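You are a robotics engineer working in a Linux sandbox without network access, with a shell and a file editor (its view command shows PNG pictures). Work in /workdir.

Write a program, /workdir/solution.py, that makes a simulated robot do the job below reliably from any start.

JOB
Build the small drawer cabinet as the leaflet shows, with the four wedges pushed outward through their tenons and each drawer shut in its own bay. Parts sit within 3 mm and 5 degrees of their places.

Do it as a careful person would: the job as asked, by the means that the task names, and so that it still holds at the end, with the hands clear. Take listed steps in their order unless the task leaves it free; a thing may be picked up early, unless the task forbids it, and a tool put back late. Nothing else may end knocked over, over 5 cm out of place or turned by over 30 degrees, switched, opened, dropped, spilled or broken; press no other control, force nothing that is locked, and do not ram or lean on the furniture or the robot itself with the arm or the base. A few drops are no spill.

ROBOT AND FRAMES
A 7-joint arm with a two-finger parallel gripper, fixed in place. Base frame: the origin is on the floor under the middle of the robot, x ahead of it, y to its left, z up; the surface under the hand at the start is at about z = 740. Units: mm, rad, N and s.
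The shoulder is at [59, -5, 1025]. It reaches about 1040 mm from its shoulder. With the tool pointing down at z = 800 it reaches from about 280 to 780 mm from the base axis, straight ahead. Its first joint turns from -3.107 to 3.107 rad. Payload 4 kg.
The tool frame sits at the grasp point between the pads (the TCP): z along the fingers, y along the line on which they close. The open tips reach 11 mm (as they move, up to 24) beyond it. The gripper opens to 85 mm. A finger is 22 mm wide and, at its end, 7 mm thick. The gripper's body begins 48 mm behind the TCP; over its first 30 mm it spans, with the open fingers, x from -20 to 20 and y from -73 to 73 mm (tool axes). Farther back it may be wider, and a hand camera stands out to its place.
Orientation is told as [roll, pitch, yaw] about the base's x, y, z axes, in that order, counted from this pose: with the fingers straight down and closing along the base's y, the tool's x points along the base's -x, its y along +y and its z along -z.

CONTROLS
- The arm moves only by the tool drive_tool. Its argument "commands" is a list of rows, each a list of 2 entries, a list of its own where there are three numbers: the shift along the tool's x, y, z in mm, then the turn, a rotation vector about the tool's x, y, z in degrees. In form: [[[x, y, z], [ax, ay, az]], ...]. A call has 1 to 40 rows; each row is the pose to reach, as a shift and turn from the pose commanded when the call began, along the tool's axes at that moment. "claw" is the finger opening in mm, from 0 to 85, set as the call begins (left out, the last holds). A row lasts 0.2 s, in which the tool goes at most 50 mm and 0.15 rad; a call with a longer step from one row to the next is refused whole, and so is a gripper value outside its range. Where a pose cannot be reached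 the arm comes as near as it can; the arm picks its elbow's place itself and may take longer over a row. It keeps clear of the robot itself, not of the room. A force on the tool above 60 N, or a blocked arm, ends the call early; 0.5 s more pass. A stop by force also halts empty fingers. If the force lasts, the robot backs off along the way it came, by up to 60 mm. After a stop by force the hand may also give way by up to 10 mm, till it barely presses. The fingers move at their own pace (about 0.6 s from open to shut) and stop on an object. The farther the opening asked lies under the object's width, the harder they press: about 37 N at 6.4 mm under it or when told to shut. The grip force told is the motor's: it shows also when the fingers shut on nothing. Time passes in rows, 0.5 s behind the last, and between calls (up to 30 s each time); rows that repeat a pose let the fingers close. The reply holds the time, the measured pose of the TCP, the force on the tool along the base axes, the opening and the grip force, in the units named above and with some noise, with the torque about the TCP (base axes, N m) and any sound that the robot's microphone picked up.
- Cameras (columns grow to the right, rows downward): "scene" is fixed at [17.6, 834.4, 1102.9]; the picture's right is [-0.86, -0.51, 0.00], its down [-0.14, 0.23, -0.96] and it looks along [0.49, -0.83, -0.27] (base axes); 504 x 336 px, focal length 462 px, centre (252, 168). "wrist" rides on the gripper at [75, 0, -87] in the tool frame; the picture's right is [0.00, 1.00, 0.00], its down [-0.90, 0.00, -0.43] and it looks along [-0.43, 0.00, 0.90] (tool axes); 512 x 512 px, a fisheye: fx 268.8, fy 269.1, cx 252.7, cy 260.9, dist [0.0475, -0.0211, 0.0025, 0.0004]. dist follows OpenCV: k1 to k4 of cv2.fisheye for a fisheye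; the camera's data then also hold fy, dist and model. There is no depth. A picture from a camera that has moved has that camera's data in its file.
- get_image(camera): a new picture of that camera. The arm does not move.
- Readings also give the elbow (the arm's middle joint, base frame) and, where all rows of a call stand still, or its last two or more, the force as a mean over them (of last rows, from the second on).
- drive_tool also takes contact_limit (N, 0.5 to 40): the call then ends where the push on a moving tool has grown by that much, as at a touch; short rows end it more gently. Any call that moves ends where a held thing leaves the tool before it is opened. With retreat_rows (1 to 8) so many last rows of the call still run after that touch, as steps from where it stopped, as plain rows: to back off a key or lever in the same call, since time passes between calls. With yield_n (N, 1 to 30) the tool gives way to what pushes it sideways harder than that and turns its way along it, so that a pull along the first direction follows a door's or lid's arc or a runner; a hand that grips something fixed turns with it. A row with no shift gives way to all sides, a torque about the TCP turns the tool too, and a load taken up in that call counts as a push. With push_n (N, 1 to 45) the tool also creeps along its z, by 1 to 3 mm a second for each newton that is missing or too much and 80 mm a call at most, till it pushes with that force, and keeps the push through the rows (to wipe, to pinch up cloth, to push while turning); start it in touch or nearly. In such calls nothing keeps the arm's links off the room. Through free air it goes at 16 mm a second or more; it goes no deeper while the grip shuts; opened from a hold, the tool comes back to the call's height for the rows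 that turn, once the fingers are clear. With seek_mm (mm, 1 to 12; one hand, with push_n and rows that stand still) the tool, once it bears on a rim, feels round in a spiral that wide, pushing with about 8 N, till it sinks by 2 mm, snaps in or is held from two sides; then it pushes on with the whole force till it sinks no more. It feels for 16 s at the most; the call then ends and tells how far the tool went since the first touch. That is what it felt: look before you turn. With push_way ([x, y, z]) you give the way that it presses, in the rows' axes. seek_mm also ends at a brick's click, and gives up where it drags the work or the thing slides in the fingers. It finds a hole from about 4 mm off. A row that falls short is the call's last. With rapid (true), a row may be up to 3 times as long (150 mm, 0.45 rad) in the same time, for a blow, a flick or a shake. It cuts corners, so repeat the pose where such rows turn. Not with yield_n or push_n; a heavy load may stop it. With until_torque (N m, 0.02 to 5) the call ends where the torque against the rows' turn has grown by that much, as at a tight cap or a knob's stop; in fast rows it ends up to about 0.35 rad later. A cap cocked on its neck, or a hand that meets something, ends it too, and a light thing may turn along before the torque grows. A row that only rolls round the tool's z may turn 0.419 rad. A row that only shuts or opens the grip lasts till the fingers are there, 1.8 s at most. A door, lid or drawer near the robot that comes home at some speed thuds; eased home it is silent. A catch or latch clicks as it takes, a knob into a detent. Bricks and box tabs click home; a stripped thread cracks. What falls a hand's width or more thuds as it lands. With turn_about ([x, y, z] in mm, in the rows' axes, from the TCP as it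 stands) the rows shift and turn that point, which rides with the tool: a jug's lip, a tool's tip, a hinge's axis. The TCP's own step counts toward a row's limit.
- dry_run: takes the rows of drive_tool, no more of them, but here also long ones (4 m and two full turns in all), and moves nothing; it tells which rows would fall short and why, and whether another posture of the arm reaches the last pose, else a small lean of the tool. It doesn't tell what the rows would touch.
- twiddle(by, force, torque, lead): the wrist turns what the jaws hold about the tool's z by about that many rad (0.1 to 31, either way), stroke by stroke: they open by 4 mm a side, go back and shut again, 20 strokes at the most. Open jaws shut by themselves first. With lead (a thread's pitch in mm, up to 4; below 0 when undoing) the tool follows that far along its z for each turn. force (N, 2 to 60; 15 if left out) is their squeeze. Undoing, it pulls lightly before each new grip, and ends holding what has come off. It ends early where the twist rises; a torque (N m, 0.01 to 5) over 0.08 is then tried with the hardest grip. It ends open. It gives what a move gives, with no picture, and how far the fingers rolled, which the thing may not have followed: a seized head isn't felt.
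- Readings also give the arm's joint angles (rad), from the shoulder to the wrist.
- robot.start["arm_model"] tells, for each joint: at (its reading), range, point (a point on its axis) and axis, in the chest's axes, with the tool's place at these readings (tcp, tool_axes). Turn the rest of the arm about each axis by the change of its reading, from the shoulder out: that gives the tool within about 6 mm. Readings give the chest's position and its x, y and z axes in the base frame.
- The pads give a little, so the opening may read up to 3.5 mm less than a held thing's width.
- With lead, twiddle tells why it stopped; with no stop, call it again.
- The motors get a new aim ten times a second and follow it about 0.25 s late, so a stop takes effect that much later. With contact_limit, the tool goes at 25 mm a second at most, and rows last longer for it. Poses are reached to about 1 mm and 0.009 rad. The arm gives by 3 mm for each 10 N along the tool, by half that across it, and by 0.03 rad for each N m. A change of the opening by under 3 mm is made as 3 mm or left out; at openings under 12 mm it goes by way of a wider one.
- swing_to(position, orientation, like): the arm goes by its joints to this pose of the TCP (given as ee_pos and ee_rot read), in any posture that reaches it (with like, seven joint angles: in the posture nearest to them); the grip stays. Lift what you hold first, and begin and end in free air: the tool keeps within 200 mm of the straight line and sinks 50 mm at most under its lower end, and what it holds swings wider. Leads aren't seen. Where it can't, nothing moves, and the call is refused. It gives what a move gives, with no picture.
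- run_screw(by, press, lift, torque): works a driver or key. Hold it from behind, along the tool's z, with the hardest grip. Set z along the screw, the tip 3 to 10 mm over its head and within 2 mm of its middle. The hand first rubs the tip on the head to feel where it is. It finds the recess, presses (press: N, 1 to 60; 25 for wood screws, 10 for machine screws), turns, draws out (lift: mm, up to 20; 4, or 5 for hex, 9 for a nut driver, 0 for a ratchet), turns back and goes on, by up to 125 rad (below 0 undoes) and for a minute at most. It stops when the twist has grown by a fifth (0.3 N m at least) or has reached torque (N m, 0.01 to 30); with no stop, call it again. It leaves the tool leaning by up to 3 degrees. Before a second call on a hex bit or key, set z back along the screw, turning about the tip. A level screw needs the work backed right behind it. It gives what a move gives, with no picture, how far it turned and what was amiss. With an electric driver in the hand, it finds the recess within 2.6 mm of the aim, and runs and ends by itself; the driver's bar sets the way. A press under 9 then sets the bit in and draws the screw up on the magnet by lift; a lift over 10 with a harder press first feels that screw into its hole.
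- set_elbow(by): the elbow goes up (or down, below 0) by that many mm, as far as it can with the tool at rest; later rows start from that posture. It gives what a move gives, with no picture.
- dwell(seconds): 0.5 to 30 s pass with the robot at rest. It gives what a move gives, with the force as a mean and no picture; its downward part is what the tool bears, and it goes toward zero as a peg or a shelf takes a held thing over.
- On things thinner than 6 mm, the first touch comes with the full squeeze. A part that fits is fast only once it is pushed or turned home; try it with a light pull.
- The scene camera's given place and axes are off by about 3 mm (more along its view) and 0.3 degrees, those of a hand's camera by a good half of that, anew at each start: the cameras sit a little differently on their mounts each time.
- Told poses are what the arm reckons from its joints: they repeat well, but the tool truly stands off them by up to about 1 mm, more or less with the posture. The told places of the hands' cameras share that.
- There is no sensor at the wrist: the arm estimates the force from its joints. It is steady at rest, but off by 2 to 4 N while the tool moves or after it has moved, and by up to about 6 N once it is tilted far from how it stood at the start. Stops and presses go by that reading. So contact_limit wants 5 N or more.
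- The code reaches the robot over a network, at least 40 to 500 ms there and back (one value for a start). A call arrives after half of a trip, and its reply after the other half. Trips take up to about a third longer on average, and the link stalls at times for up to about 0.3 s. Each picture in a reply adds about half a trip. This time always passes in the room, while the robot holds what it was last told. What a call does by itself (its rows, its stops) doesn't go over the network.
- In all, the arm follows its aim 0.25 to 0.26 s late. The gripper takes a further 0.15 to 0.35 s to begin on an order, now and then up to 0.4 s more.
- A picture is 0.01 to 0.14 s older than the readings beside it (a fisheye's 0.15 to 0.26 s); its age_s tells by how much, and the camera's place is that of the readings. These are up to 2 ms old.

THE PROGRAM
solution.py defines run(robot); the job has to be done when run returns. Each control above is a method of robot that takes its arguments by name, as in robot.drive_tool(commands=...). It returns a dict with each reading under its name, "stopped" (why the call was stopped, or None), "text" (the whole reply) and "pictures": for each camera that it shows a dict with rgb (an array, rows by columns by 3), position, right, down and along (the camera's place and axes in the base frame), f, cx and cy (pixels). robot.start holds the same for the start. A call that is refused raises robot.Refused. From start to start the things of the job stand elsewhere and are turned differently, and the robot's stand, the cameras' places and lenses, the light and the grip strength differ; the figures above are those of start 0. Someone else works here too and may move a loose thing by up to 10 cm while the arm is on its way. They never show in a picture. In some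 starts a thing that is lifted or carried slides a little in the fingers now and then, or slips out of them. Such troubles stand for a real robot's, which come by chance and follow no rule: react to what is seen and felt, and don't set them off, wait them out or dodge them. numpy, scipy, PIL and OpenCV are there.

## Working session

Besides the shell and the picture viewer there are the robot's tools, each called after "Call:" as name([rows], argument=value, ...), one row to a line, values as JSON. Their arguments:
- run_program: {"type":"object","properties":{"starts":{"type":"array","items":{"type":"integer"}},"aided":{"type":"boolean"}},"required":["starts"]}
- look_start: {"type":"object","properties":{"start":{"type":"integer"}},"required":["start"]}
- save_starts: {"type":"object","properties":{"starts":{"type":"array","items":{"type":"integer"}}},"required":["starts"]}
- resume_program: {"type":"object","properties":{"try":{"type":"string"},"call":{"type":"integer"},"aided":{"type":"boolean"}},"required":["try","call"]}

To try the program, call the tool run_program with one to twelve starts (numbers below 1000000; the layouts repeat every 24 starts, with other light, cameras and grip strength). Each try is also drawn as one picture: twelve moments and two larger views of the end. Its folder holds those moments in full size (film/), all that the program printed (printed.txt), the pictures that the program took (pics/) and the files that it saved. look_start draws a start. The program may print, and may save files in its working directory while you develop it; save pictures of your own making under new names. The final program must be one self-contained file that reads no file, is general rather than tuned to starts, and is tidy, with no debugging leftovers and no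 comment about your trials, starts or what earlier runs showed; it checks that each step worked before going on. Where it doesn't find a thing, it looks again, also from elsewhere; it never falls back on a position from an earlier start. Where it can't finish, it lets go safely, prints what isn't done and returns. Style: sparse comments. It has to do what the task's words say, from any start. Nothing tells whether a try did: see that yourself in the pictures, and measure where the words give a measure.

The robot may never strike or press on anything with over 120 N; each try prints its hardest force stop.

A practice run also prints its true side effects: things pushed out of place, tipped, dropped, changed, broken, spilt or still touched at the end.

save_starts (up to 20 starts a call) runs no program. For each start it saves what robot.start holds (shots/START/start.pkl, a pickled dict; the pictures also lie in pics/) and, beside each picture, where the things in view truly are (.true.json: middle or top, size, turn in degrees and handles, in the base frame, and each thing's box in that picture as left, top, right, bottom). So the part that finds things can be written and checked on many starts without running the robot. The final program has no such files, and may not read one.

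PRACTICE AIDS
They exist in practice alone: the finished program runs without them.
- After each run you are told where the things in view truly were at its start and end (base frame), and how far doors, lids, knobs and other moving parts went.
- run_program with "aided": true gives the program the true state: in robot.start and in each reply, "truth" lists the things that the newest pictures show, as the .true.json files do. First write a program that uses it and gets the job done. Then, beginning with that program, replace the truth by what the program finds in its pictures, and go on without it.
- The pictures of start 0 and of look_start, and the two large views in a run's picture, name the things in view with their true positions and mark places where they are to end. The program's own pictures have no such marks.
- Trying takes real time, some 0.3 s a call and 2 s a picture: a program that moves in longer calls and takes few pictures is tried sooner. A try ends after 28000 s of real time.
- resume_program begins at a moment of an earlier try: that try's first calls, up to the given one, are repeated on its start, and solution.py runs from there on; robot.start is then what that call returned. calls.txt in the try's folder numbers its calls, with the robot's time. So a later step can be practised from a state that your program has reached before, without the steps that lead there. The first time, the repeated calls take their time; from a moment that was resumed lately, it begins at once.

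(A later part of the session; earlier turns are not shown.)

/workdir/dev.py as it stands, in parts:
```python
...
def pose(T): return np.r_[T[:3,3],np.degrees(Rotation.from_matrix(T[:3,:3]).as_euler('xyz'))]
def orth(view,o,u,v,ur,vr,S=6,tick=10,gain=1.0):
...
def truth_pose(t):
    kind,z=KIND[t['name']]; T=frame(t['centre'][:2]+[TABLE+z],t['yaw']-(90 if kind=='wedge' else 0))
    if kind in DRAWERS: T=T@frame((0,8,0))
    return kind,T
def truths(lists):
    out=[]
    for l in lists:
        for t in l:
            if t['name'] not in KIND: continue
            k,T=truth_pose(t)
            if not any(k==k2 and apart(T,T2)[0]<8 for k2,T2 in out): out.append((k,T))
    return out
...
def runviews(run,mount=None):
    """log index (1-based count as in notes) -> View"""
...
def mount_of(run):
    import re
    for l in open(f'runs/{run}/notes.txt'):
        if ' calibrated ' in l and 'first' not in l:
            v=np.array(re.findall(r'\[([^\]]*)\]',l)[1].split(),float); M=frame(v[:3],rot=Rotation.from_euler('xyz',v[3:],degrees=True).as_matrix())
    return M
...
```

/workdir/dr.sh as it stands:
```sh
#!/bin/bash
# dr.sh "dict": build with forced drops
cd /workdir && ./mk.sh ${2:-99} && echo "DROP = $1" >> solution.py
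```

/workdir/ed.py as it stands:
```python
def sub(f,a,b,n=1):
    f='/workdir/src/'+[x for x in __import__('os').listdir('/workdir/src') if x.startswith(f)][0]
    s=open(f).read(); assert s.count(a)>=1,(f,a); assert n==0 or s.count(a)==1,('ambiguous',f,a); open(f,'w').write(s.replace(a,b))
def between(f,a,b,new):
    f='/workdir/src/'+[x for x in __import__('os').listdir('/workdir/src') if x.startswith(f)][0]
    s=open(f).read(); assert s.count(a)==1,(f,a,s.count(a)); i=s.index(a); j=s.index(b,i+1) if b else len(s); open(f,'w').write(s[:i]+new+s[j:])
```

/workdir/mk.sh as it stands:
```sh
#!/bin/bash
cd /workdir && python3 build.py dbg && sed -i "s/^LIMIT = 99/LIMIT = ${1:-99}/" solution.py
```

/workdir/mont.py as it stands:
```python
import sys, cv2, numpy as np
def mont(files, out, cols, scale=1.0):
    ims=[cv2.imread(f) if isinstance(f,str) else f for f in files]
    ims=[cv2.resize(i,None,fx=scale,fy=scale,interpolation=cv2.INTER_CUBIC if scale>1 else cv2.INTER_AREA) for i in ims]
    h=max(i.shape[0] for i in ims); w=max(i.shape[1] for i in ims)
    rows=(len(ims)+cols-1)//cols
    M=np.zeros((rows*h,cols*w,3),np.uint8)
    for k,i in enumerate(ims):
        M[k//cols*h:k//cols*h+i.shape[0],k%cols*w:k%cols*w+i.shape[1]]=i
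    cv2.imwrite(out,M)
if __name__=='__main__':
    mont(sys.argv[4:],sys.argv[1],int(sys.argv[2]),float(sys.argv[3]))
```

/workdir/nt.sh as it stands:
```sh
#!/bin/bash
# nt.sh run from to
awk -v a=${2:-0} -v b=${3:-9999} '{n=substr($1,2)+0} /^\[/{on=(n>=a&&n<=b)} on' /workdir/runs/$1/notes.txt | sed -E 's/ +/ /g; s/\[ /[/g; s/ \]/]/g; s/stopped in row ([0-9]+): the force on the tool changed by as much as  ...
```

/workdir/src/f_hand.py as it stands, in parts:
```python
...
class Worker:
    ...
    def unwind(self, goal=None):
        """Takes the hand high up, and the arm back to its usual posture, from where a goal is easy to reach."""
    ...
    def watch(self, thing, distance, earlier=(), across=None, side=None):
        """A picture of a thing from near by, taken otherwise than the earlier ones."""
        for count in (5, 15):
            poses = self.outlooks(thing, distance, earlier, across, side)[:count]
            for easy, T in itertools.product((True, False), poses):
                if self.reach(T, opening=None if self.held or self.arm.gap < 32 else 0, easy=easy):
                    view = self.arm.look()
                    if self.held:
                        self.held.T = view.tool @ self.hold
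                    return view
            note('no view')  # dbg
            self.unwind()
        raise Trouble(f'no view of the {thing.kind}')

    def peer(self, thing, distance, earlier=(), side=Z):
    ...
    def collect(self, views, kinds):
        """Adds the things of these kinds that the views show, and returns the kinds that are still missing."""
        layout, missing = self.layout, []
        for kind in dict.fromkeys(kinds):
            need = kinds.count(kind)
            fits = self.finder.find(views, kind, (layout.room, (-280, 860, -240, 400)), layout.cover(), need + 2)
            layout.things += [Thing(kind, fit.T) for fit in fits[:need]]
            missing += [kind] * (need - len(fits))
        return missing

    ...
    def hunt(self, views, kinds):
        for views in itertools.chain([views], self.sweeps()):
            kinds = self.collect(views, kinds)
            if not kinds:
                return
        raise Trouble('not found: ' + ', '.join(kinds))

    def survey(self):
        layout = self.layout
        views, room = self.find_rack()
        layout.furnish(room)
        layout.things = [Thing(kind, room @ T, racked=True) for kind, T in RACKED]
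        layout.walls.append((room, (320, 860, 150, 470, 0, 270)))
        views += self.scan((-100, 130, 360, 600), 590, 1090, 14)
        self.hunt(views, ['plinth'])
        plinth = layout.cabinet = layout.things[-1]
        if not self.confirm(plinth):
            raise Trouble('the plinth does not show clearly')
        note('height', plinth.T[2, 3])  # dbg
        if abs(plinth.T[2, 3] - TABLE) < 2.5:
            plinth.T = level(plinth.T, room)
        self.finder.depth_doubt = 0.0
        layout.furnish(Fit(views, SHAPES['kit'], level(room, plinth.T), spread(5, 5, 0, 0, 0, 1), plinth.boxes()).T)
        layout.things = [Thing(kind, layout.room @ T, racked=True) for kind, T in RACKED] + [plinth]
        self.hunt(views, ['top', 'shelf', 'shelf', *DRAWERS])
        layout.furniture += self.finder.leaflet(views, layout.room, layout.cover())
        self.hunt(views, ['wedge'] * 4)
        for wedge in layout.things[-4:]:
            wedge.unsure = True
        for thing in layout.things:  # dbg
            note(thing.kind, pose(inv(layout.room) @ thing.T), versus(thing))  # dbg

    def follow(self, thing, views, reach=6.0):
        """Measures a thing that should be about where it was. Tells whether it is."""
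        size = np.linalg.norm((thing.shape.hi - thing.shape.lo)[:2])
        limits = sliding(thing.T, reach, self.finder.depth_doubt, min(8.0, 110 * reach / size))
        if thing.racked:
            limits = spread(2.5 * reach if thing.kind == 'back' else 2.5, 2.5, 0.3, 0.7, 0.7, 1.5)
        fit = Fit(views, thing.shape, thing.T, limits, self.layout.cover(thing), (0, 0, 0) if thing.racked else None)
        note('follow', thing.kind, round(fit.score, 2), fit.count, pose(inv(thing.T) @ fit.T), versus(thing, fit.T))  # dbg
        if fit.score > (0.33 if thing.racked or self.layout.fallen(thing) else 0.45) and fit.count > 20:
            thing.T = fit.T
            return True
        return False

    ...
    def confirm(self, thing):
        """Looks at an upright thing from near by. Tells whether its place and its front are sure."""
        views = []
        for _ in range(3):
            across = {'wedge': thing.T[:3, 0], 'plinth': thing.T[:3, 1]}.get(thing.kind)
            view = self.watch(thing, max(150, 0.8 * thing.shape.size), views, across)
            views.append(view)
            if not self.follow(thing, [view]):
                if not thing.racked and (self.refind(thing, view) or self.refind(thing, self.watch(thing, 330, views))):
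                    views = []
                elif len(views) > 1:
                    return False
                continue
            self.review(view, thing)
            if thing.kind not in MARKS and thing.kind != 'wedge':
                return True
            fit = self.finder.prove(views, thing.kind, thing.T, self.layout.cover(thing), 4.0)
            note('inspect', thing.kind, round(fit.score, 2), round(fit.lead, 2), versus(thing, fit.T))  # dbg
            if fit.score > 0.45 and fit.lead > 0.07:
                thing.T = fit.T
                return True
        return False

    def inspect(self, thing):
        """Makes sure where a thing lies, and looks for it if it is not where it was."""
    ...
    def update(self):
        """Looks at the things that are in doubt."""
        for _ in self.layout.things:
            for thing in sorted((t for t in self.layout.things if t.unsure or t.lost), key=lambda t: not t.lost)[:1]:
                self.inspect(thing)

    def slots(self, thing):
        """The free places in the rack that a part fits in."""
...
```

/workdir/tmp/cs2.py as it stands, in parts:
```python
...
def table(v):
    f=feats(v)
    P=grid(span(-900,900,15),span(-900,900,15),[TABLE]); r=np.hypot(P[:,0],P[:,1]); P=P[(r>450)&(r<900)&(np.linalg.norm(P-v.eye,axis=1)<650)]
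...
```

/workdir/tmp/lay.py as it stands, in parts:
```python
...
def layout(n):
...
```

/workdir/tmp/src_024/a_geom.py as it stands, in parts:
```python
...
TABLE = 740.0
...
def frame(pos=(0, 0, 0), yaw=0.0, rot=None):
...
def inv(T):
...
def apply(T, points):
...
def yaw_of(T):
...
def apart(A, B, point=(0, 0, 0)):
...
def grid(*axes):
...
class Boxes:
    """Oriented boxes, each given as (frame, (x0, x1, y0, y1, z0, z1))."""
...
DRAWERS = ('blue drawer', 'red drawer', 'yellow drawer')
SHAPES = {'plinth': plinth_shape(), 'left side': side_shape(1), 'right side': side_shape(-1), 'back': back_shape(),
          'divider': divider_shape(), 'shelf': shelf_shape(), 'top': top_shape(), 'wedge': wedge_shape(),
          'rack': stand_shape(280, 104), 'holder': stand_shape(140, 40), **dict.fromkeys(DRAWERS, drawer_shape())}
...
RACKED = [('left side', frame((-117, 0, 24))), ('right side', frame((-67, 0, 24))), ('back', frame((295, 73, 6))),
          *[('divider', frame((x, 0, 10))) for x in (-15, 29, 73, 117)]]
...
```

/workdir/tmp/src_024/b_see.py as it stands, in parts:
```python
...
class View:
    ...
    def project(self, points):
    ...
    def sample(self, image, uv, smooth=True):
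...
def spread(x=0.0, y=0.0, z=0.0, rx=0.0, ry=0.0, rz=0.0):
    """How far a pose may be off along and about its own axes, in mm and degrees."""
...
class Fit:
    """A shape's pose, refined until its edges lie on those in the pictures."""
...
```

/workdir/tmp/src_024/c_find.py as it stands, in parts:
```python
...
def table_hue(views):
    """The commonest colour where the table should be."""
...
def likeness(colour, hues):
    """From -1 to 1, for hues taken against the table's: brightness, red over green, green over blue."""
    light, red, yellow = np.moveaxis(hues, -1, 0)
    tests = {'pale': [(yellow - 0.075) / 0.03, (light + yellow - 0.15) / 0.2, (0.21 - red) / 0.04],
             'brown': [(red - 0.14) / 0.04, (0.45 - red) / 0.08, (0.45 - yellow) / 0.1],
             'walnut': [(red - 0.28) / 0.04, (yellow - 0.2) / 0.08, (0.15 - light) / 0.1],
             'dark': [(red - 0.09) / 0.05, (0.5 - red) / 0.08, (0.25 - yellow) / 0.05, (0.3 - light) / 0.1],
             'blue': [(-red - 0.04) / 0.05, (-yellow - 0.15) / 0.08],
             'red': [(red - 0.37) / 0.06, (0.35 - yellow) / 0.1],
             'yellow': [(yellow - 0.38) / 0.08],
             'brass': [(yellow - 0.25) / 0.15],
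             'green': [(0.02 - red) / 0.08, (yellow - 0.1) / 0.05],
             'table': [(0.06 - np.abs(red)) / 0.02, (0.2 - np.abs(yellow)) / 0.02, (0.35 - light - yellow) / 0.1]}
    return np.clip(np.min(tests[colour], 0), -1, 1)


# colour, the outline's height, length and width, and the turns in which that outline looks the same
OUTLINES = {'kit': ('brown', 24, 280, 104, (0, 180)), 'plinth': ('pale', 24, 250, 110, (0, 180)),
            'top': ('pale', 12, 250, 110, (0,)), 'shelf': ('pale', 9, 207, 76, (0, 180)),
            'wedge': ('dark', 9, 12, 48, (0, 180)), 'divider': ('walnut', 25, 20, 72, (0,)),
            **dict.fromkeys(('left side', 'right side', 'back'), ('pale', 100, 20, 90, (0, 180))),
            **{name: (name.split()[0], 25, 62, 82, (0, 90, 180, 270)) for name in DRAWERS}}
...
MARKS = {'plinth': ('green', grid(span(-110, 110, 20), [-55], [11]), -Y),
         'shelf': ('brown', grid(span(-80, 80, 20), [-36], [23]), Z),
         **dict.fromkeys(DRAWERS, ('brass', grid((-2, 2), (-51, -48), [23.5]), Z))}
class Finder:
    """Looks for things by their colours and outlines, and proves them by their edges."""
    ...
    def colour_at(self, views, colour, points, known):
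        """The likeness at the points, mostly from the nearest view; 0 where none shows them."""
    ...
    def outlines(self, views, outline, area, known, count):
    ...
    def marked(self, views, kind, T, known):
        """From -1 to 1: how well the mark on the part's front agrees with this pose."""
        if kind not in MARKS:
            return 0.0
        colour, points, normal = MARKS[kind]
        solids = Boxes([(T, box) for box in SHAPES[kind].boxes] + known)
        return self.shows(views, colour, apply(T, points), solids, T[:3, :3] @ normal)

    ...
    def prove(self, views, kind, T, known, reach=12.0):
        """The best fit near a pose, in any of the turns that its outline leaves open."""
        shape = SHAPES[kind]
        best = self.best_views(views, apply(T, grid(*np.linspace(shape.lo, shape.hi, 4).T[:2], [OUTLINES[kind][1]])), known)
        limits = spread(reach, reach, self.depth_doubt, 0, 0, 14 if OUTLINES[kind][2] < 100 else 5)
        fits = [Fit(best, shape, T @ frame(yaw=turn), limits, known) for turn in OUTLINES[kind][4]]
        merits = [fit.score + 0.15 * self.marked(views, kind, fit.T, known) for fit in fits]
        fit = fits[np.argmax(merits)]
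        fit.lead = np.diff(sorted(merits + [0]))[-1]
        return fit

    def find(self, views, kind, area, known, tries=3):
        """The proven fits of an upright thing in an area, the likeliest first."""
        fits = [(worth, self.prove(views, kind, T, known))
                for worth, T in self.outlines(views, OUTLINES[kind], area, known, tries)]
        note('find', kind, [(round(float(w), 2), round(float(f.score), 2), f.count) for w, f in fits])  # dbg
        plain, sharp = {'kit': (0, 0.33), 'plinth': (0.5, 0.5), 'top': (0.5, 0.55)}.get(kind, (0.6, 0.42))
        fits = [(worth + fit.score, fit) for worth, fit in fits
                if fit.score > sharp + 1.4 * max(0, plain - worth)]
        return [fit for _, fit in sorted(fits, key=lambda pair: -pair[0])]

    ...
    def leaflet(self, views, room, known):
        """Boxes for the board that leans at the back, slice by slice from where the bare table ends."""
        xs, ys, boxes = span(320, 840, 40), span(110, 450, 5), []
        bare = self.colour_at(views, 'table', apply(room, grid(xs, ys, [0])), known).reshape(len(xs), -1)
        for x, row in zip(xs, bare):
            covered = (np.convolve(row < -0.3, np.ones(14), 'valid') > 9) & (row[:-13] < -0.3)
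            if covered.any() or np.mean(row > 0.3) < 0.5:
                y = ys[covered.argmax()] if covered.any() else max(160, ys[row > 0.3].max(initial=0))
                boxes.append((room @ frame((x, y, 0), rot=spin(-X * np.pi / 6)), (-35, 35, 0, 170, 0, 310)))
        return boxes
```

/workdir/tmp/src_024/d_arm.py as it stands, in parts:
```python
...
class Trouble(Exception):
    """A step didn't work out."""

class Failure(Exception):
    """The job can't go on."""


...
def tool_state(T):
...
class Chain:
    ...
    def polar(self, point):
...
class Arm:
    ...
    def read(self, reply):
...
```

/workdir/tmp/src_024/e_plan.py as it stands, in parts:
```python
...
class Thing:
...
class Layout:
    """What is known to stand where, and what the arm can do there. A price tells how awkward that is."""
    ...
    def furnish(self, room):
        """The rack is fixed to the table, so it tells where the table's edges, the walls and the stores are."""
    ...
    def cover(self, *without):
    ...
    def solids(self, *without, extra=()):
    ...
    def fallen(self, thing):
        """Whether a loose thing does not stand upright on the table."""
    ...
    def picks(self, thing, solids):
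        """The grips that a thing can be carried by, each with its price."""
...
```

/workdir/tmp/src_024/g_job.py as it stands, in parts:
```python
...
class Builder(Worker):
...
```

View /workdir/tmp/a.png

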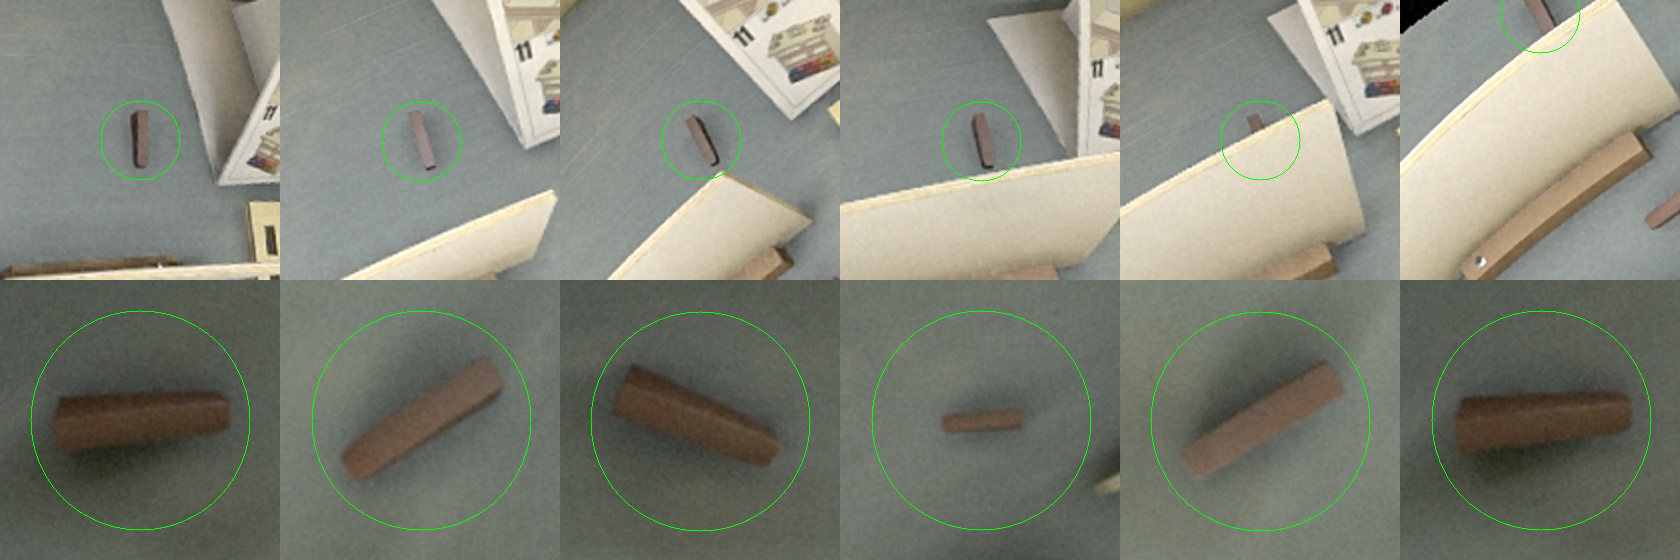

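```bash
cd /workdir && ./r - <<'E'
from dev import *
for run,p,yaw,ks in (('025_start4',(856,372,748),-142,[22,24,26,40,42]),('025_start6',(569,515,748),108,[24,28,31,34,36,38])):
    V,L=runviews(run,mount_of(run)); p=np.array(p,float); tab=table_hue([V[k] for k in V if 5<k<10]); print('table',tab)
    T=frame(p,yaw-90); pts=apply(T,grid([-2,0,2],[-15,-8,0,8],[4])); ring=apply(T,grid([-22,22],[-15,-8,0,8],[-8]))
    for k in ks:
        v=V[k]; h=v.sample(v.hues,v.project(pts))-tab; r=v.sample(v.hues,v.project(ring))-tab
        print(k,h.mean(0),'ring',r.mean(0),'like',likeness('dark',h).mean().round(2), v.sample(v.rgb,v.project(pts)).mean(0).round())
E
grep -n "leaflet" src/*.py; grep -E "find wedge" runs/02[234]_start*/notes.txt | grep -v "^.*\[[0-9]\{3\}" | awk -F'find wedge' '{print $1 substr($2,1,95)}' | sed 's/runs.//; s/.notes.txt//' | grep -E "\[[12][0-9] " | tail -32
```

```text
table [ 4.95 -0.04  0.05]
22 [-0.51  0.23  0.05] ring [-0.26 -0.02 -0.02] like 1.0 [100.  82.  73.]
24 [-0.21  0.16 -0.  ] ring [-0.14 -0.02 -0.02] like 0.97 [127. 112. 107.]
26 [-0.42  0.22  0.05] ring [-0.19 -0.03 -0.02] like 1.0 [109.  90.  82.]
40 [-0.52  0.23  0.06] ring [-0.23 -0.02 -0.02] like 1.0 [100.  83.  74.]
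42 [0.13 0.15 0.11] ring [0.42 0.1  0.11] like -0.06 [189. 173. 146.]
table [ 4.49 -0.07  0.11]
24 [-0.84  0.38  0.31] ring [-0.48  0.01  0.08] like -0.75 [49. 34. 21.]
28 [-0.29  0.3   0.12] ring [ 0.05 -0.   -0.  ] like 0.99 [80. 62. 49.]
31 [-0.7   0.38  0.26] ring [-0.3   0.    0.04] like -0.21 [56. 40. 26.]
34 [-0.39  0.3   0.14] ring [-0.05 -0.   -0.02] like 1.0 [72. 57. 43.]
36 [-0.23  0.31  0.13] ring [0.1  0.   0.02] like 1.0 [86. 67. 52.]
38 [-0.76  0.38  0.28] ring [-0.4   0.    0.09] like -0.45 [54. 38. 25.]
src/c_find.py:179:    def leaflet(self, views, room, known):
src/f_hand.py:185:        layout.furniture += self.finder.leaflet(views, layout.room, layout.cover())
022_start0:[18 34]  [(0.93, 0.8, 72), (0.92, 0.8, 216), (0.91, 0.73, 240), (0.5, 0.78, 35), (0.37, 0.23, 194), (0.
022_start0:[26 51]  [(0.84, 0.29, 133), (0.4, 0.28, 168)]
022_start2:[18 32]  [(0.89, 0.73, 156), (0.87, 0.74, 200), (0.82, 0.73, 252), (0.76, 0.74, 224), (0.74, 0.22, 72),
022_start3:[18 32]  [(1.0, 0.78, 212), (0.96, 0.72, 168), (0.93, 0.8, 204), (0.91, 0.73, 236), (0.72, 0.5, 188), (
022_start5:[18 32]  [(0.99, 0.69, 228), (0.94, 0.74, 207), (0.93, 0.66, 144), (0.66, 0.69, 234)]
022_start6:[18 29]  [(0.98, 0.59, 140), (0.95, 0.59, 200), (0.88, 0.53, 216), (0.73, 0.63, 252), (0.49, 0.26, 84),
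022_start7:[18 29]  [(0.98, 0.76, 152), (0.97, 0.82, 84), (0.86, 0.54, 204), (0.74, 0.29, 72), (0.74, 0.23, 84), (
022_start7:[26 45]  [(0.86, 0.24, 144), (0.81, 0.27, 49), (0.78, 0.21, 110)]
022_start8:[18 28]  [(0.95, 0.73, 168), (0.93, 0.72, 152), (0.92, 0.61, 216), (0.91, 0.67, 180), (0.6, 0.2, 72), (
022_start9:[18 30]  [(0.97, 0.63, 212), (0.96, 0.61, 199), (0.96, 0.69, 228), (0.87, 0.63, 199), (0.73, 0.21, 216)
023_start12:[18 32]  [(0.97, 0.84, 152), (0.96, 0.75, 212), (0.96, 0.83, 216), (0.95, 0.71, 239), (0.85, 0.27, 216)
023_start12:[23 46]  []
023_start13:[18 29]  [(0.96, 0.66, 132), (0.96, 0.82, 194), (0.95, 0.59, 156), (0.93, 0.67, 156), (0.41, 0.26, 150)
023_start14:[18 29]  [(0.99, 0.86, 128), (0.95, 0.81, 127), (0.9, 0.7, 224), (0.88, 0.7, 252), (0.48, 0.23, 84), (0
023_start15:[18 31]  [(0.96, 0.68, 84), (0.92, 0.71, 168), (0.75, 0.73, 252), (0.72, 0.29, 84), (0.72, 0.24, 72), (
023_start16:[18 32]  [(0.96, 0.8, 181), (0.92, 0.68, 240), (0.92, 0.76, 204), (0.82, 0.59, 212), (0.59, 0.21, 216),
023_start17:[18 30]  [(0.92, 0.75, 230), (0.89, 0.59, 231), (0.85, 0.66, 144), (0.79, 0.52, 140), (0.4, 0.23, 84), 
023_start18:[18 29]  [(0.77, 0.74, 123), (0.55, 0.62, 204), (0.55, 0.51, 192), (0.51, 0.47, 228), (0.48, 0.68, 144)
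023_start19:[18 36]  [(0.95, 0.68, 215), (0.93, 0.71, 224), (0.91, 0.66, 208), (0.9, 0.69, 208), (0.49, 0.23, 252),
023_start20:[18 33]  [(0.98, 0.77, 132), (0.96, 0.74, 84), (0.94, 0.71, 144), (0.93, 0.65, 240), (0.72, 0.21, 252),
023_start21:[18 29]  [(0.97, 0.82, 200), (0.97, 0.64, 239), (0.95, 0.79, 216), (0.93, 0.77, 216), (0.34, 0.19, 212)
023_start22:[18 31]  [(0.87, 0.68, 144), (0.81, 0.7, 84), (0.78, 0.68, 252), (0.75, 0.57, 136), (0.45, 0.51, 64), (
023_start23:[18 30]  [(0.96, 0.76, 196), (0.95, 0.71, 176), (0.93, 0.75, 236), (0.86, 0.77, 128), (0.64, 0.32, 152)
024_start12:[18 32]  [(0.97, 0.82, 152), (0.96, 0.76, 212), (0.96, 0.71, 240), (0.96, 0.84, 216), (0.83, 0.23, 216)
024_start14:[18 29]  [(0.98, 0.85, 128), (0.95, 0.81, 126), (0.92, 0.69, 224), (0.88, 0.7, 252), (0.4, 0.24, 84), (
024_start16:[18 33]  [(0.94, 0.76, 128), (0.93, 0.67, 222), (0.92, 0.74, 204), (0.79, 0.57, 212), (0.59, 0.21, 216)
024_start18:[18 29]  [(0.78, 0.75, 124), (0.56, 0.59, 228), (0.49, 0.67, 144), (0.28, 0.66, 216), (0.25, 0.78, 16)]
024_start18:[26 45]  [(0.55, 0.74, 212)]
024_start19:[18 37]  [(0.96, 0.71, 216), (0.91, 0.7, 200), (0.91, 0.65, 208), (0.9, 0.69, 208), (0.47, 0.22, 252), 
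024_start21:[18 30]  [(0.97, 0.82, 200), (0.97, 0.66, 229), (0.94, 0.78, 217), (0.94, 0.81, 216), (0.35, 0.24, 212)
024_start22:[18 31]  [(0.87, 0.7, 144), (0.77, 0.72, 84), (0.77, 0.67, 252), (0.75, 0.56, 135), (0.53, 0.48, 59)]
024_start22:[20 39]  [(0.93, 0.67, 72), (0.62, 0.37, 84), (0.43, 0.29, 75)]
```

```bash
cd /workdir && cat > tmp/wd.py <<'E'
from dev import *
import re
def redness(view,table):
    h=view.hues-table
    return h[...,1]
def sil(view,shape,T,table,mode):
    uv=view.project(apply(T,shape.samples[:,:3]))
    m=np.zeros((512,512),np.uint8); cv2.fillConvexPoly(m,cv2.convexHull((uv*16).round().astype(np.int32)),1,shift=4)
    k=np.ones((7,7),np.uint8); inner,outer=(m>cv2.erode(m,k))&(view.open>0),(cv2.dilate(m,k)>m)&(view.open>0)
    r=view.hues[...,1]-table[1]
    if mode==0: l=np.clip((r-0.09)/0.05,-1,1)
    else:
        a,b=np.median(r[inner]),np.median(r[outer]); l=np.clip((r-(a+b)/2)/max(0.04,(a-b)/4),-1,1)
    return (l[inner].mean()-l[outer].mean())/2
rows=[]
for run in sorted(glob.glob('runs/02[345]_*')):
    run=run[5:]; V,L=runviews(run,mount_of(run)); tab=table_hue([V[k] for k in V if 5<k<10]); n=0
    for m in re.finditer(r'\[(\d+) \d+\] inspect wedge',open(f'runs/{run}/notes.txt').read()):
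        k=int(m[1]); v=V.get(k); n+=1
        if v is None or not v.truth or n>4: continue
        ws=[t for t in v.truth if t['name']=='dark wedge' and t['tilt']<2 and t['centre'][2]<750]
        if not ws: continue
        t=min(ws,key=lambda t:np.linalg.norm(v.project(np.array(t['centre']))-(250,172)))
        if np.linalg.norm(v.eye-t['centre'])>260: continue
        T=truth_pose(t)[1]; sh=SHAPES['wedge']
        f=[Fit([v],sh,T@frame(yaw=y),spread(4,4,0,0,0,14)) for y in (0,180)]
        s=[[sil(v,sh,g.T,tab,mode) for g in f] for mode in (0,1)]
        rows.append([f[0].score,f[0].score-f[1].score,s[0][0],s[0][0]-s[0][1],s[1][0],s[1][0]-s[1][1],apart(T,f[0].T)[0]]); 
        if rows[-1][1]<0.07 or rows[-1][5]<0.04 or rows[-1][0]<0.55: print(run,k,np.array(rows[-1]))
rows=np.array(rows); print(len(rows)); print(np.percentile(rows,[0,5,25,50,95],axis=0))
E
./r tmp/wd.py; ./r - <<'E'
from dev import *
run='025_start4'; V,L=runviews(run,mount_of(run)); vs=[V[k] for k in V if 5<k<17]
f=Finder(vs[:2]); room=frame((*f.find(vs[:2],'kit',(frame((0,0,TABLE)),(-400,1000,-800,1000)),[],8)[0].T[:2,3],TABLE),-45)
print(apply(inv(room),(856,372,748)))
lay=Layout(None); lay.furnish(room); lay.things=[Thing(k,room@T,racked=True) for k,T in RACKED]
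print([np.round(apply(inv(room),T[:3,3])[:2]).tolist() for T,b in f.leaflet(vs,room,lay.cover())])
E
```

```text
023_start14 244 [ 0.67  0.14  0.56  0.04  0.54 -0.    3.69]
024_start16 20 [ 0.65  0.14  0.52  0.03  0.52 -0.02  1.35]
024_start16 39 [ 0.67  0.13  0.51  0.    0.51 -0.02  1.31]
025_start10 24 [0.62 0.06 0.76 0.23 0.76 0.22 0.79]
025_start6 24 [ 0.5  -0.01  0.75  0.26  0.73  0.2   1.74]
025_start6 31 [0.48 0.03 0.81 0.27 0.77 0.22 0.5 ]
025_start9 23 [0.51 0.15 0.45 0.16 0.82 0.27 1.71]
100
[[ 0.48 -0.01  0.24  0.    0.51 -0.02  0.17]
 [ 0.6   0.09  0.55  0.05  0.65  0.07  0.29]
 [ 0.65  0.13  0.64  0.11  0.7   0.14  0.63]
 [ 0.7   0.16  0.71  0.18  0.74  0.19  0.95]
 [ 0.8   0.28  0.82  0.27  0.8   0.27  1.65]]
find kit [(0.63, 0.65, 2719), (0.48, 0.17, 247), (0.45, 0.15, 865), (0.43, 0.08, 491), (0.42, 0.15, 869), (0.41, 0.25, 2800), (0.39, 0.25, 1486), (0.37, 0.12, 348)]
[358.04 192.85   8.  ]
[[360.0, 175.0], [440.0, 180.0], [480.0, 120.0], [520.0, 110.0], [560.0, 110.0], [600.0, 110.0], [640.0, 175.0], [680.0, 175.0], [720.0, 180.0], [760.0, 185.0], [800.0, 175.0], [840.0, 160.0]]
```

```bash
cd /workdir && cat > tmp/e3.py <<'E'
from ed import *
sub('c',"(0.5 - red) / 0.08, (0.25 - yellow) / 0.05, (0.3 - light) / 0.1]","(0.55 - red) / 0.08, (0.15 + 0.6 * red - yellow) / 0.05, (0.3 - light) / 0.1]")
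sub('c','''        if kind not in MARKS:
            return 0.0
''','''        if kind not in MARKS:
            return 3 * np.mean([redder(view, SHAPES[kind], T) for view in views]) - 1 if kind == 'wedge' else 0.0
''')
sub('c','''        """From -1 to 1: how well the mark on the part's front agrees with this pose."""''','''        """About -1 to 1: how well the mark on the part's front, or a wedge's outline, agrees with this pose."""''')
sub('c','''# colour, the outline's height''','''def redder(view, shape, T):
    """From 0 to 1: how sharply a convex shape's outline parts redder pixels from those round it."""
    hull = cv2.convexHull((16 * view.project(apply(T, shape.samples[:, :3]))).round().astype(np.int32))
    inside, kernel = cv2.fillConvexPoly(np.zeros_like(view.open), hull, 1, shift=4), np.ones((7, 7), np.uint8)
    bands = [view.hues[(band & view.open) > 0, 1] for band in (inside - cv2.erode(inside, kernel),
                                                              cv2.dilate(inside, kernel) - inside)]
    if min(map(len, bands)) < 20:
        return 0.33
    a, b = map(np.median, bands)
    inner, outer = (np.clip((band - (a + b) / 2) / max(0.04, (a - b) / 4), -1, 1).mean() for band in bands)
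    return max(0.0, inner - outer) / 2


# colour, the outline's height''')
sub('c','''        merits = [fit.score + 0.15 * self.marked(views, kind, fit.T, known) for fit in fits]
        fit = fits[np.argmax(merits)]
        fit.lead = np.diff(sorted(merits + [0]))[-1]
''','''        merits = [fit.score + 0.15 * self.marked(best if kind == 'wedge' else views, kind, fit.T, known) for fit in fits]
        fit = fits[np.argmax(merits)]
        fit.merit, fit.lead = max(merits), np.diff(sorted(merits + [0]))[-1]
''')
sub('c','''[(round(float(w), 2), round(float(f.score), 2), f.count) for w, f in fits]''','''[(round(float(w), 2), round(float(f.score), 2), round(float(f.merit), 2)) for w, f in fits]''')
sub('c','''        bare = self.colour_at(views, 'table', apply(room, grid(xs, ys, [0])), known).reshape(len(xs), -1)
''','''        points = apply(room, grid(xs, ys, [0]))
        bare = np.maximum(*(self.colour_at(views, colour, points, known) for colour in ('table', 'dark'))).reshape(len(xs), -1)
''')
sub('f','''if fit.score > 0.45 and fit.lead > 0.07:''','''if fit.merit > 0.47 and fit.lead > 0.07:''')
sub('f','''        if fit.score > (0.33 if thing.racked or self.layout.fallen(thing) else 0.45) and fit.count > 20:''',
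'''        merit = fit.score + (0.12 * self.finder.marked(views, 'wedge', fit.T, []) if thing.kind == 'wedge' else 0)
        if merit > (0.33 if thing.racked or self.layout.fallen(thing) else 0.45) and fit.count > 20:''')
E
./r tmp/e3.py; cat > tmp/sv.py <<'E'
from dev import *
import re
note=lambda *a:None
import dev; dev.note=note
for run in sys.argv[1:]:
    run=run[5:]; V,L=runviews(run,mount_of(run)); vs=[V[k] for k in V if 5<k<17]
    f=Finder(vs[:2]); f.depth_doubt=0
    tr=truths([d['truth'] for _,_,d in L[:19] if 'truth' in d]+[d['truth'] for _,_,d in L[19:] if 'truth' in d and 0])
    T=[T for k,T in tr if k=='left side'][0]; room=frame((*T[:2,3],TABLE),yaw_of(T))@frame((117,0,0))
    lay=Layout(None); lay.furnish(room); lay.things=[Thing(k,T) for k,T in tr if k!='wedge']
    lf=f.leaflet(vs,room,lay.cover()); lay.furniture+=lf
    ws=[T for k,T in tr if k=='wedge']
    fits=[(w,f.prove(vs,'wedge',T,lay.cover())) for w,T in f.outlines(vs,OUTLINES['wedge'],(room,(-280,860,-240,400)),lay.cover(),6)]
    print(run,' '.join('%s%.2f/%.2f/%.2f'%('+' if min(apart(g.T,T)[0] for T in ws)<8 else '?',w,g.score,g.merit) for w,g in fits),'| leaf',min([round(apply(inv(room),T[:3,3])[1]) for T,b in lf],default=None),len(lf))
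E
./r tmp/sv.py runs/023_* runs/025_* 2>&1 | grep -v "^find"
```

```text
023_start12 +0.99/0.83/1.03 +0.98/0.71/0.89 +0.96/0.83/1.04 +0.95/0.75/0.94 ?0.84/0.27/0.15 ?0.72/0.22/0.12 | leaf 220 11
023_start13 +0.96/0.82/1.04 +0.96/0.66/0.87 +0.95/0.59/0.79 +0.93/0.67/0.88 ?0.46/0.33/0.22 ?0.41/0.28/0.23 | leaf 180 12
023_start14 +0.99/0.86/1.08 +0.95/0.82/1.03 +0.93/0.71/0.91 +0.92/0.70/0.91 ?0.43/0.23/0.13 ?0.30/0.22/0.11 | leaf 180 12
023_start15 +0.96/0.72/0.90 +0.95/0.73/0.92 +0.94/0.68/0.84 ?0.72/0.31/0.20 ?0.71/0.30/0.20 ?0.71/0.25/0.10 | leaf 230 12
023_start16 +0.96/0.80/1.00 +0.93/0.76/0.97 +0.92/0.68/0.89 +0.81/0.59/0.81 ?0.59/0.21/0.10 ?0.56/0.22/0.12 | leaf 175 12
023_start17 +0.95/0.74/0.94 +0.86/0.59/0.75 +0.86/0.67/0.88 +0.79/0.52/0.68 ?0.64/0.39/0.29 ?0.38/0.42/0.32 | leaf 210 12
023_start18 +0.78/0.73/0.96 +0.56/0.62/0.85 +0.48/0.68/0.91 ?0.28/0.43/0.36 ?0.27/0.95/1.06 +0.26/0.66/0.87 | leaf 215 11
023_start19 +0.96/0.68/0.90 +0.93/0.71/0.92 +0.92/0.65/0.87 +0.90/0.69/0.89 ?0.75/0.27/0.18 ?0.61/0.32/0.21 | leaf 190 13
023_start20 +0.98/0.77/0.98 +0.97/0.74/0.94 +0.93/0.71/0.94 +0.93/0.66/0.86 ?0.80/0.23/0.17 ?0.70/0.21/0.10 | leaf 215 10
023_start21 +0.98/0.64/0.86 +0.98/0.82/1.04 +0.95/0.79/0.99 +0.95/0.77/0.98 ?0.41/0.23/0.14 ?0.36/0.45/0.44 | leaf 175 13
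023_start22 +0.96/0.68/0.86 +0.93/0.71/0.89 +0.93/0.57/0.77 +0.92/0.69/0.89 ?0.33/0.27/0.19 ?0.32/0.36/0.35 | leaf 170 11
023_start23 +0.96/0.76/0.97 +0.95/0.71/0.92 +0.93/0.75/0.96 +0.86/0.77/0.96 ?0.61/0.19/0.09 ?0.59/0.32/0.22 | leaf 215 14
025_start0 +0.97/0.80/1.00 +0.94/0.80/1.02 +0.90/0.72/0.93 ?0.74/0.22/0.11 ?0.52/0.25/0.20 +0.52/0.79/0.97 | leaf 170 11
025_start1 +1.00/0.63/0.82 +0.97/0.76/0.95 +0.95/0.61/0.83 +0.95/0.71/0.92 ?0.91/0.30/0.17 ?0.82/0.25/0.15 | leaf 170 11
025_start10 +0.97/0.70/0.89 +0.96/0.76/0.96 +0.93/0.80/1.00 +0.85/0.61/0.81 ?0.66/0.22/0.09 ?0.63/0.25/0.10 | leaf 170 11
025_start11 +0.98/0.73/0.95 +0.94/0.74/0.96 +0.94/0.69/0.90 +0.79/0.80/0.96 ?0.33/0.18/0.07 ?0.29/0.17/0.05 | leaf 210 11
025_start2 +0.98/0.71/0.92 +0.97/0.72/0.91 +0.96/0.73/0.93 +0.91/0.67/0.90 ?0.60/0.22/0.10 ?0.57/0.21/0.08 | leaf 180 11
025_start3 +0.99/0.77/0.98 +0.97/0.69/0.89 +0.93/0.74/0.94 +0.91/0.80/1.01 ?0.68/0.25/0.15 ?0.66/0.19/0.06 | leaf 255 10
025_start4 +0.95/0.84/1.05 +0.94/0.76/0.99 +0.92/0.72/0.92 +0.90/0.82/1.03 ?0.68/0.52/0.37 ?0.47/0.43/0.36 | leaf 160 11
025_start5 +0.99/0.69/0.87 +0.96/0.74/0.91 +0.96/0.65/0.85 +0.91/0.71/0.86 ?0.68/0.30/0.22 ?0.47/0.61/0.50 | leaf 210 11
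025_start6 +0.98/0.59/0.82 +0.96/0.62/0.84 +0.95/0.65/0.85 +0.91/0.57/0.80 ?0.39/0.38/0.23 ?0.33/0.23/0.13 | leaf 195 12
025_start7 +0.97/0.68/0.85 +0.96/0.82/0.99 ?0.91/0.25/0.13 +0.88/0.67/0.88 ?0.85/0.21/0.09 ?0.84/0.25/0.14 | leaf 220 10
025_start8 +0.97/0.70/0.89 +0.95/0.74/0.95 +0.95/0.67/0.82 +0.91/0.68/0.91 ?0.58/0.19/0.11 ?0.44/0.25/0.20 | leaf 250 12
025_start9 +0.97/0.63/0.85 +0.96/0.63/0.82 +0.95/0.72/0.92 +0.88/0.60/0.82 ?0.75/0.22/0.12 ?0.47/0.22/0.07 | leaf 190 11
```

```bash
cd /workdir && cat > tmp/e4.py <<'E'
from ed import *
sub('c','''        fits = [(worth + fit.score, fit) for worth, fit in fits
                if fit.score > sharp + 1.4 * max(0, plain - worth)]
''','''        fits = [(worth + fit.merit, fit) for worth, fit in fits if fit.count > 30
                and (fit.merit > 0.6 if kind == 'wedge' else fit.score > sharp + 1.4 * max(0, plain - worth))]
''')
sub('f','layout.cover(), need + 2)','layout.cover(), 2 * need + 1)')
E
./r tmp/e4.py; ./dr.sh "dict(side=0.15, divider=0.3, shelf=0.3, top=0.4, wedge=0.3, drawer=0.35)"
```

```text
2415 lines
```

Call:
run_program(starts=[4], aided=true)

```text
start 4: the program ran to its end; ended at 78 s after 53 calls; force stops 0; side effects: none; picture: runs/026_start4/film.png
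truly, at the start (base frame, mm): cabinet plinth middle [614.0, 230.0, 752.0], turned 128.0 degrees; left cabinet side middle [383.0, 570.0, 850.0], turned -45.0 degrees; right cabinet side middle [419.0, 535.0, 850.0], turned -45.0 degrees; white back panel middle [726.0, 330.0, 822.0], turned -45.0 degrees; brown divider middle [455.0, 498.0, 775.0], turned -45.0 degrees; brown divider middle [486.0, 467.0, 775.0], turned -45.0 degrees; brown divider middle [518.0, 436.0, 775.0], turned -45.0 degrees; brown divider middle [549.0, 404.0, 775.0], turned -45.0 degrees; lipped shelf middle [756.0, -25.0, 751.0], turned -54.0 degrees; lipped shelf middle [849.0, 59.0, 751.0], turned -44.0 degrees; crested top board middle [939.0, 133.0, 769.0], turned -45.0 degrees; dark wedge middle [533.0, 161.0, 748.0], turned -62.0 degrees; dark wedge middle [735.0, 242.0, 748.0], turned 136.0 degrees; dark wedge middle [602.0, 81.0, 748.0], turned 160.0 degrees; blue drawer middle [282.0, 460.0, 760.0], turned -116.0 degrees; red drawer middle [360.0, 387.0, 760.0], turned 136.0 degrees
truly, at the end (base frame, mm): cabinet plinth middle [614.0, 230.0, 752.0], turned 128.0 degrees; left cabinet side middle [383.0, 570.0, 850.0], turned -45.0 degrees; right cabinet side middle [419.0, 535.0, 850.0], turned -45.0 degrees; white back panel middle [726.0, 330.0, 822.0], turned -45.0 degrees; brown divider middle [455.0, 498.0, 775.0], turned -45.0 degrees; brown divider middle [486.0, 467.0, 775.0], turned -45.0 degrees; brown divider middle [518.0, 436.0, 775.0], turned -45.0 degrees; brown divider middle [549.0, 404.0, 775.0], turned -45.0 degrees; lipped shelf middle [756.0, -25.0, 751.0], turned -54.0 degrees; lipped shelf middle [849.0, 59.0, 751.0], turned -44.0 degrees; crested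 top board middle [939.0, 133.0, 769.0], turned -45.0 degrees; dark wedge middle [533.0, 161.0, 748.0], turned -62.0 degrees; dark wedge middle [735.0, 242.0, 748.0], turned 136.0 degrees; dark wedge middle [856.0, 372.0, 748.0], turned -142.0 degrees; dark wedge middle [602.0, 81.0, 748.0], turned 160.0 degrees; blue drawer middle [282.0, 460.0, 760.0], turned -116.0 degrees
Stopped: no view of the wedge. Not done: right side, left side, back, bottom divider, bottom divider, lower shelf, lower divider, upper shelf, upper divider, top, wedge, wedge, wedge, wedge, blue drawer, red drawer, yellow drawer
```

```bash
cd /workdir && ls runs | grep start4$; W=170 ./nt.sh 026_start4 17 34 | grep -v "^\[18.*err"; grep -E "fetch|wall|FAILED" runs/0{1,2}*_start4/notes.txt | cut -c1-220 | tail
```

```text
010_start4
025_start4
026_start4
[18 29] height 739.6257142700559
[18 29] find top [(0.93, 0.94, 0.94), (0.53, 0.27, 0.27), (0.52, 0.37, 0.37)]
[18 29] find shelf [(0.91, 0.8, 0.94), (0.84, 0.82, 0.96), (0.48, 0.42, 0.47), (0.47, 0.36, 0.42), (0.45, 0.4, 0.48)]
[18 29] find blue drawer [(0.98, 0.71, 0.73)]
[18 29] find red drawer [(0.78, 0.76, 0.79)]
[18 29] find yellow drawer [(0.92, 0.79, 0.85), (0.39, 0.31, 0.31)]
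[18 29] find wedge [(0.95, 0.85, 1.07), (0.94, 0.75, 0.98), (0.93, 0.72, 0.92), (0.9, 0.81, 1.03), (0.86, 0.58, 0.61), (0.69, 0.46, 0.31), (0.51, 0.48, 0.45), (0.45, 0.24
[18 29] yellow drawer [82.07 -111.21 0 0 0 2.49] 
[18 29] wedge [357.96 193.89 0 0 0 172.98] true?
[20 36] follow wedge 0.71 68 [-0.15 0.15 0 0 0 0.02] err [2.1 0.6 0.] -0 t0
[20 36] follow wedge 0.8 72 [0.39 0.53 0 0 0 1.99] err [2.1 -0.1 0.] 1 t0
[20 36] inspect wedge 0.71 0.3 err [2.1 0.6 0.] -0 t0
[20 36] no view
[22 43] no view
[24 45] TROUBLE no view of the wedge ['place_plinth', 'update', 'inspect', 'confirm', 'watch']
[24 45] no view
[26 47] no view
[28 50] TROUBLE no view of the wedge ['recover', 'update', 'inspect', 'confirm', 'watch']
[28 50] no view
[30 52] no view
[32 54] TROUBLE no view of the wedge ['recover', 'update', 'inspect', 'confirm', 'watch']
[32 54] no view
[34 56] no view
runs/010_start4/notes.txt:[4 0] wall 10 cpu 0
runs/025_start4/notes.txt:[390 555] FAILED not found: wedge
runs/025_start4/notes.txt:[392 560] wall 824 cpu 101
runs/026_start4/notes.txt:[52 76] FAILED no view of the wedge
runs/026_start4/notes.txt:[54 78] wall 77 cpu 11
```

```bash
cd /workdir && ls runs | grep -E "^02[0-3]" | tr '\n' ' '; cat >> dev.py <<'E'
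def surveyed(run):
    """A Builder with the layout of the first truth lists, without a robot."""
    V,L=runviews(run,mount_of(run)); vs=[V[k] for k in V if 5<k<17]
    st=dict(L[0][2])
    class R: start=st
    b=Builder(R); b.finder=f=Finder(vs[:2]); f.depth_doubt=0; lay=b.layout
    tr=truths([d['truth'] for _,_,d in L[:19] if 'truth' in d])
    T=[T for k,T in tr if k=='left side'][0]; room=frame((*T[:2,3],TABLE),yaw_of(T))@frame((117,0,0))
    lay.furnish(room); lay.things=[Thing(k,T,racked=k in('left side','right side','back','divider')) for k,T in tr]
    lay.cabinet=[t for t in lay.things if t.kind=='plinth'][0]
    lay.furniture+=f.leaflet(vs,room,lay.cover()); return b,V,L
E
./r - <<'E'
from dev import *
b,V,L=surveyed('026_start4'); lay=b.layout
print([np.round(apply(inv(lay.room),T[:3,3])[:2]).tolist() for T,bx in lay.furniture[4:]])
w=max([t for t in lay.things if t.kind=='wedge'],key=lambda t:t.T[0,3]); print(b.chain.polar(w.centre), pose(inv(lay.room)@w.T))
back=[t for t in lay.things if t.kind=='back'][0]
for name,sol in (('now',lay.solids(w)),('noback',lay.solids(w,back)),('bare',Boxes(lay.walls))):
    print(name,[(round(p,1),g.width,np.degrees(tool_state(w.T@g.T)[3:]).round().tolist()) for p,g in lay.picks(w,sol)])
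v=V[max(k for k in V if k<17)]
vs=[V[k] for k in V if 5<k<17]; v=min(vs,key=lambda v:np.linalg.norm(v.eye-w.centre))
cv2.imwrite('tmp/a.png',orth(v,lay.room[:3,3],lay.room[:3,0],-lay.room[:3,1],(150,750),(-420,100),S=1.6,tick=50))
E
```

```text
022_start0 022_start2 022_start3 022_start5 022_start6 022_start7 022_start8 022_start9 023_start12 023_start13 023_start14 023_start15 023_start16 023_start17 023_start18 023_start19 023_start20 023_start21 023_start22 023_start23 [[440.0, 185.0], [480.0, 415.0], [520.0, 355.0], [560.0, 170.0], [600.0, 320.0], [640.0, 175.0], [680.0, 175.0], [720.0, 220.0], [760.0, 175.0], [800.0, 195.0], [840.0, 170.0]]
(np.float64(878.810588238444), np.float64(0.43733521433228606)) [357.47 194.45   0.     0.     0.   173.  ]
now []
noback [(np.float64(2.5), 10, [38.0, 33.0]), (np.float64(0.9), 10, [38.0, 40.0]), (np.float64(2.9), 10, [38.0, 33.0]), (np.float64(2.1), 10, [38.0, 52.0]), (np.float64(1.3), 10, [38.0, 40.0]), (np.float64(2.5), 10, [38.0, 52.0])]
bare [(np.float64(2.5), 10, [38.0, 33.0]), (np.float64(0.9), 10, [38.0, 40.0]), (np.float64(2.9), 10, [38.0, 33.0]), (np.float64(2.1), 10, [38.0, 52.0]), (np.float64(1.3), 10, [38.0, 40.0]), (np.float64(2.5), 10, [38.0, 52.0])]
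```

View /workdir/tmp/a.png

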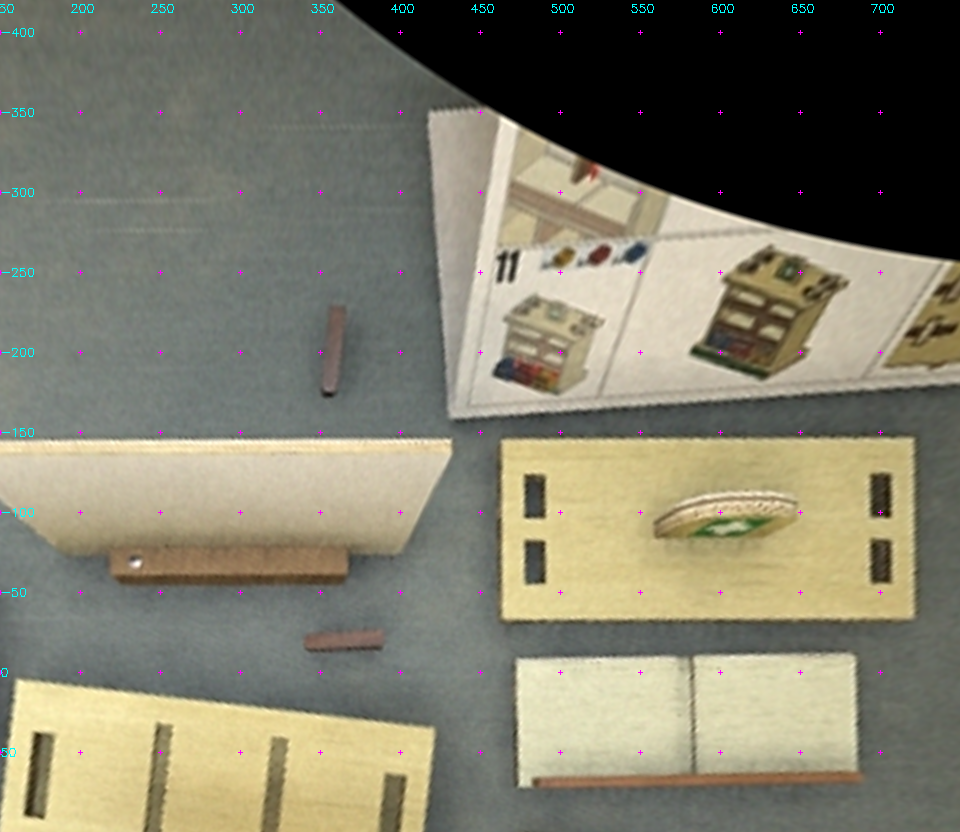

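```bash
cd /workdir && cat > tmp/e5.py <<'E'
from ed import *
sub('c','''        points = apply(room, grid(xs, ys, [0]))
        bare = np.maximum(*(self.colour_at(views, colour, points, known) for colour in ('table', 'dark'))).reshape(len(xs), -1)
''','''        bare = self.colour_at(views, 'table', apply(room, grid(xs, ys, [0])), known).reshape(len(xs), -1)
''')
sub('c','fit.merit > 0.6 if','fit.merit > 0.65 if')
sub('f','''        self.hunt(views, ['top', 'shelf', 'shelf', *DRAWERS])
        layout.furniture += self.finder.leaflet(views, layout.room, layout.cover())
        self.hunt(views, ['wedge'] * 4)
        for wedge in layout.things[-4:]:
            wedge.unsure = True
''','''        self.hunt(views, ['top', 'shelf', 'shelf', *DRAWERS, *['wedge'] * 4])
        layout.furniture += self.finder.leaflet(views, layout.room, layout.cover())
        for thing in layout.things:
            thing.unsure = thing.kind == 'wedge'
''')
sub('d','''class Failure(Exception):''','''class Unseen(Trouble):
    """There is no place to look at a thing from."""


class Failure(Exception):''')
sub('f','''            note('no view')  # dbg
            self.unwind()
        raise Trouble(f'no view of the {thing.kind}')''','''            note('no view')  # dbg
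            if poses:
                self.unwind()
        raise Unseen(f'no view of the {thing.kind}')''')
sub('f','''[:1]:
                self.inspect(thing)
''','''[:1]:
                thing.unsure = False
                with contextlib.suppress(Unseen):
                    self.inspect(thing)
''')
E
./r tmp/e5.py; ./dr.sh "dict(side=0.12, divider=0.3, shelf=0.3, top=0.4, wedge=0.25, drawer=0.35)"
```

```text
2420 lines
```

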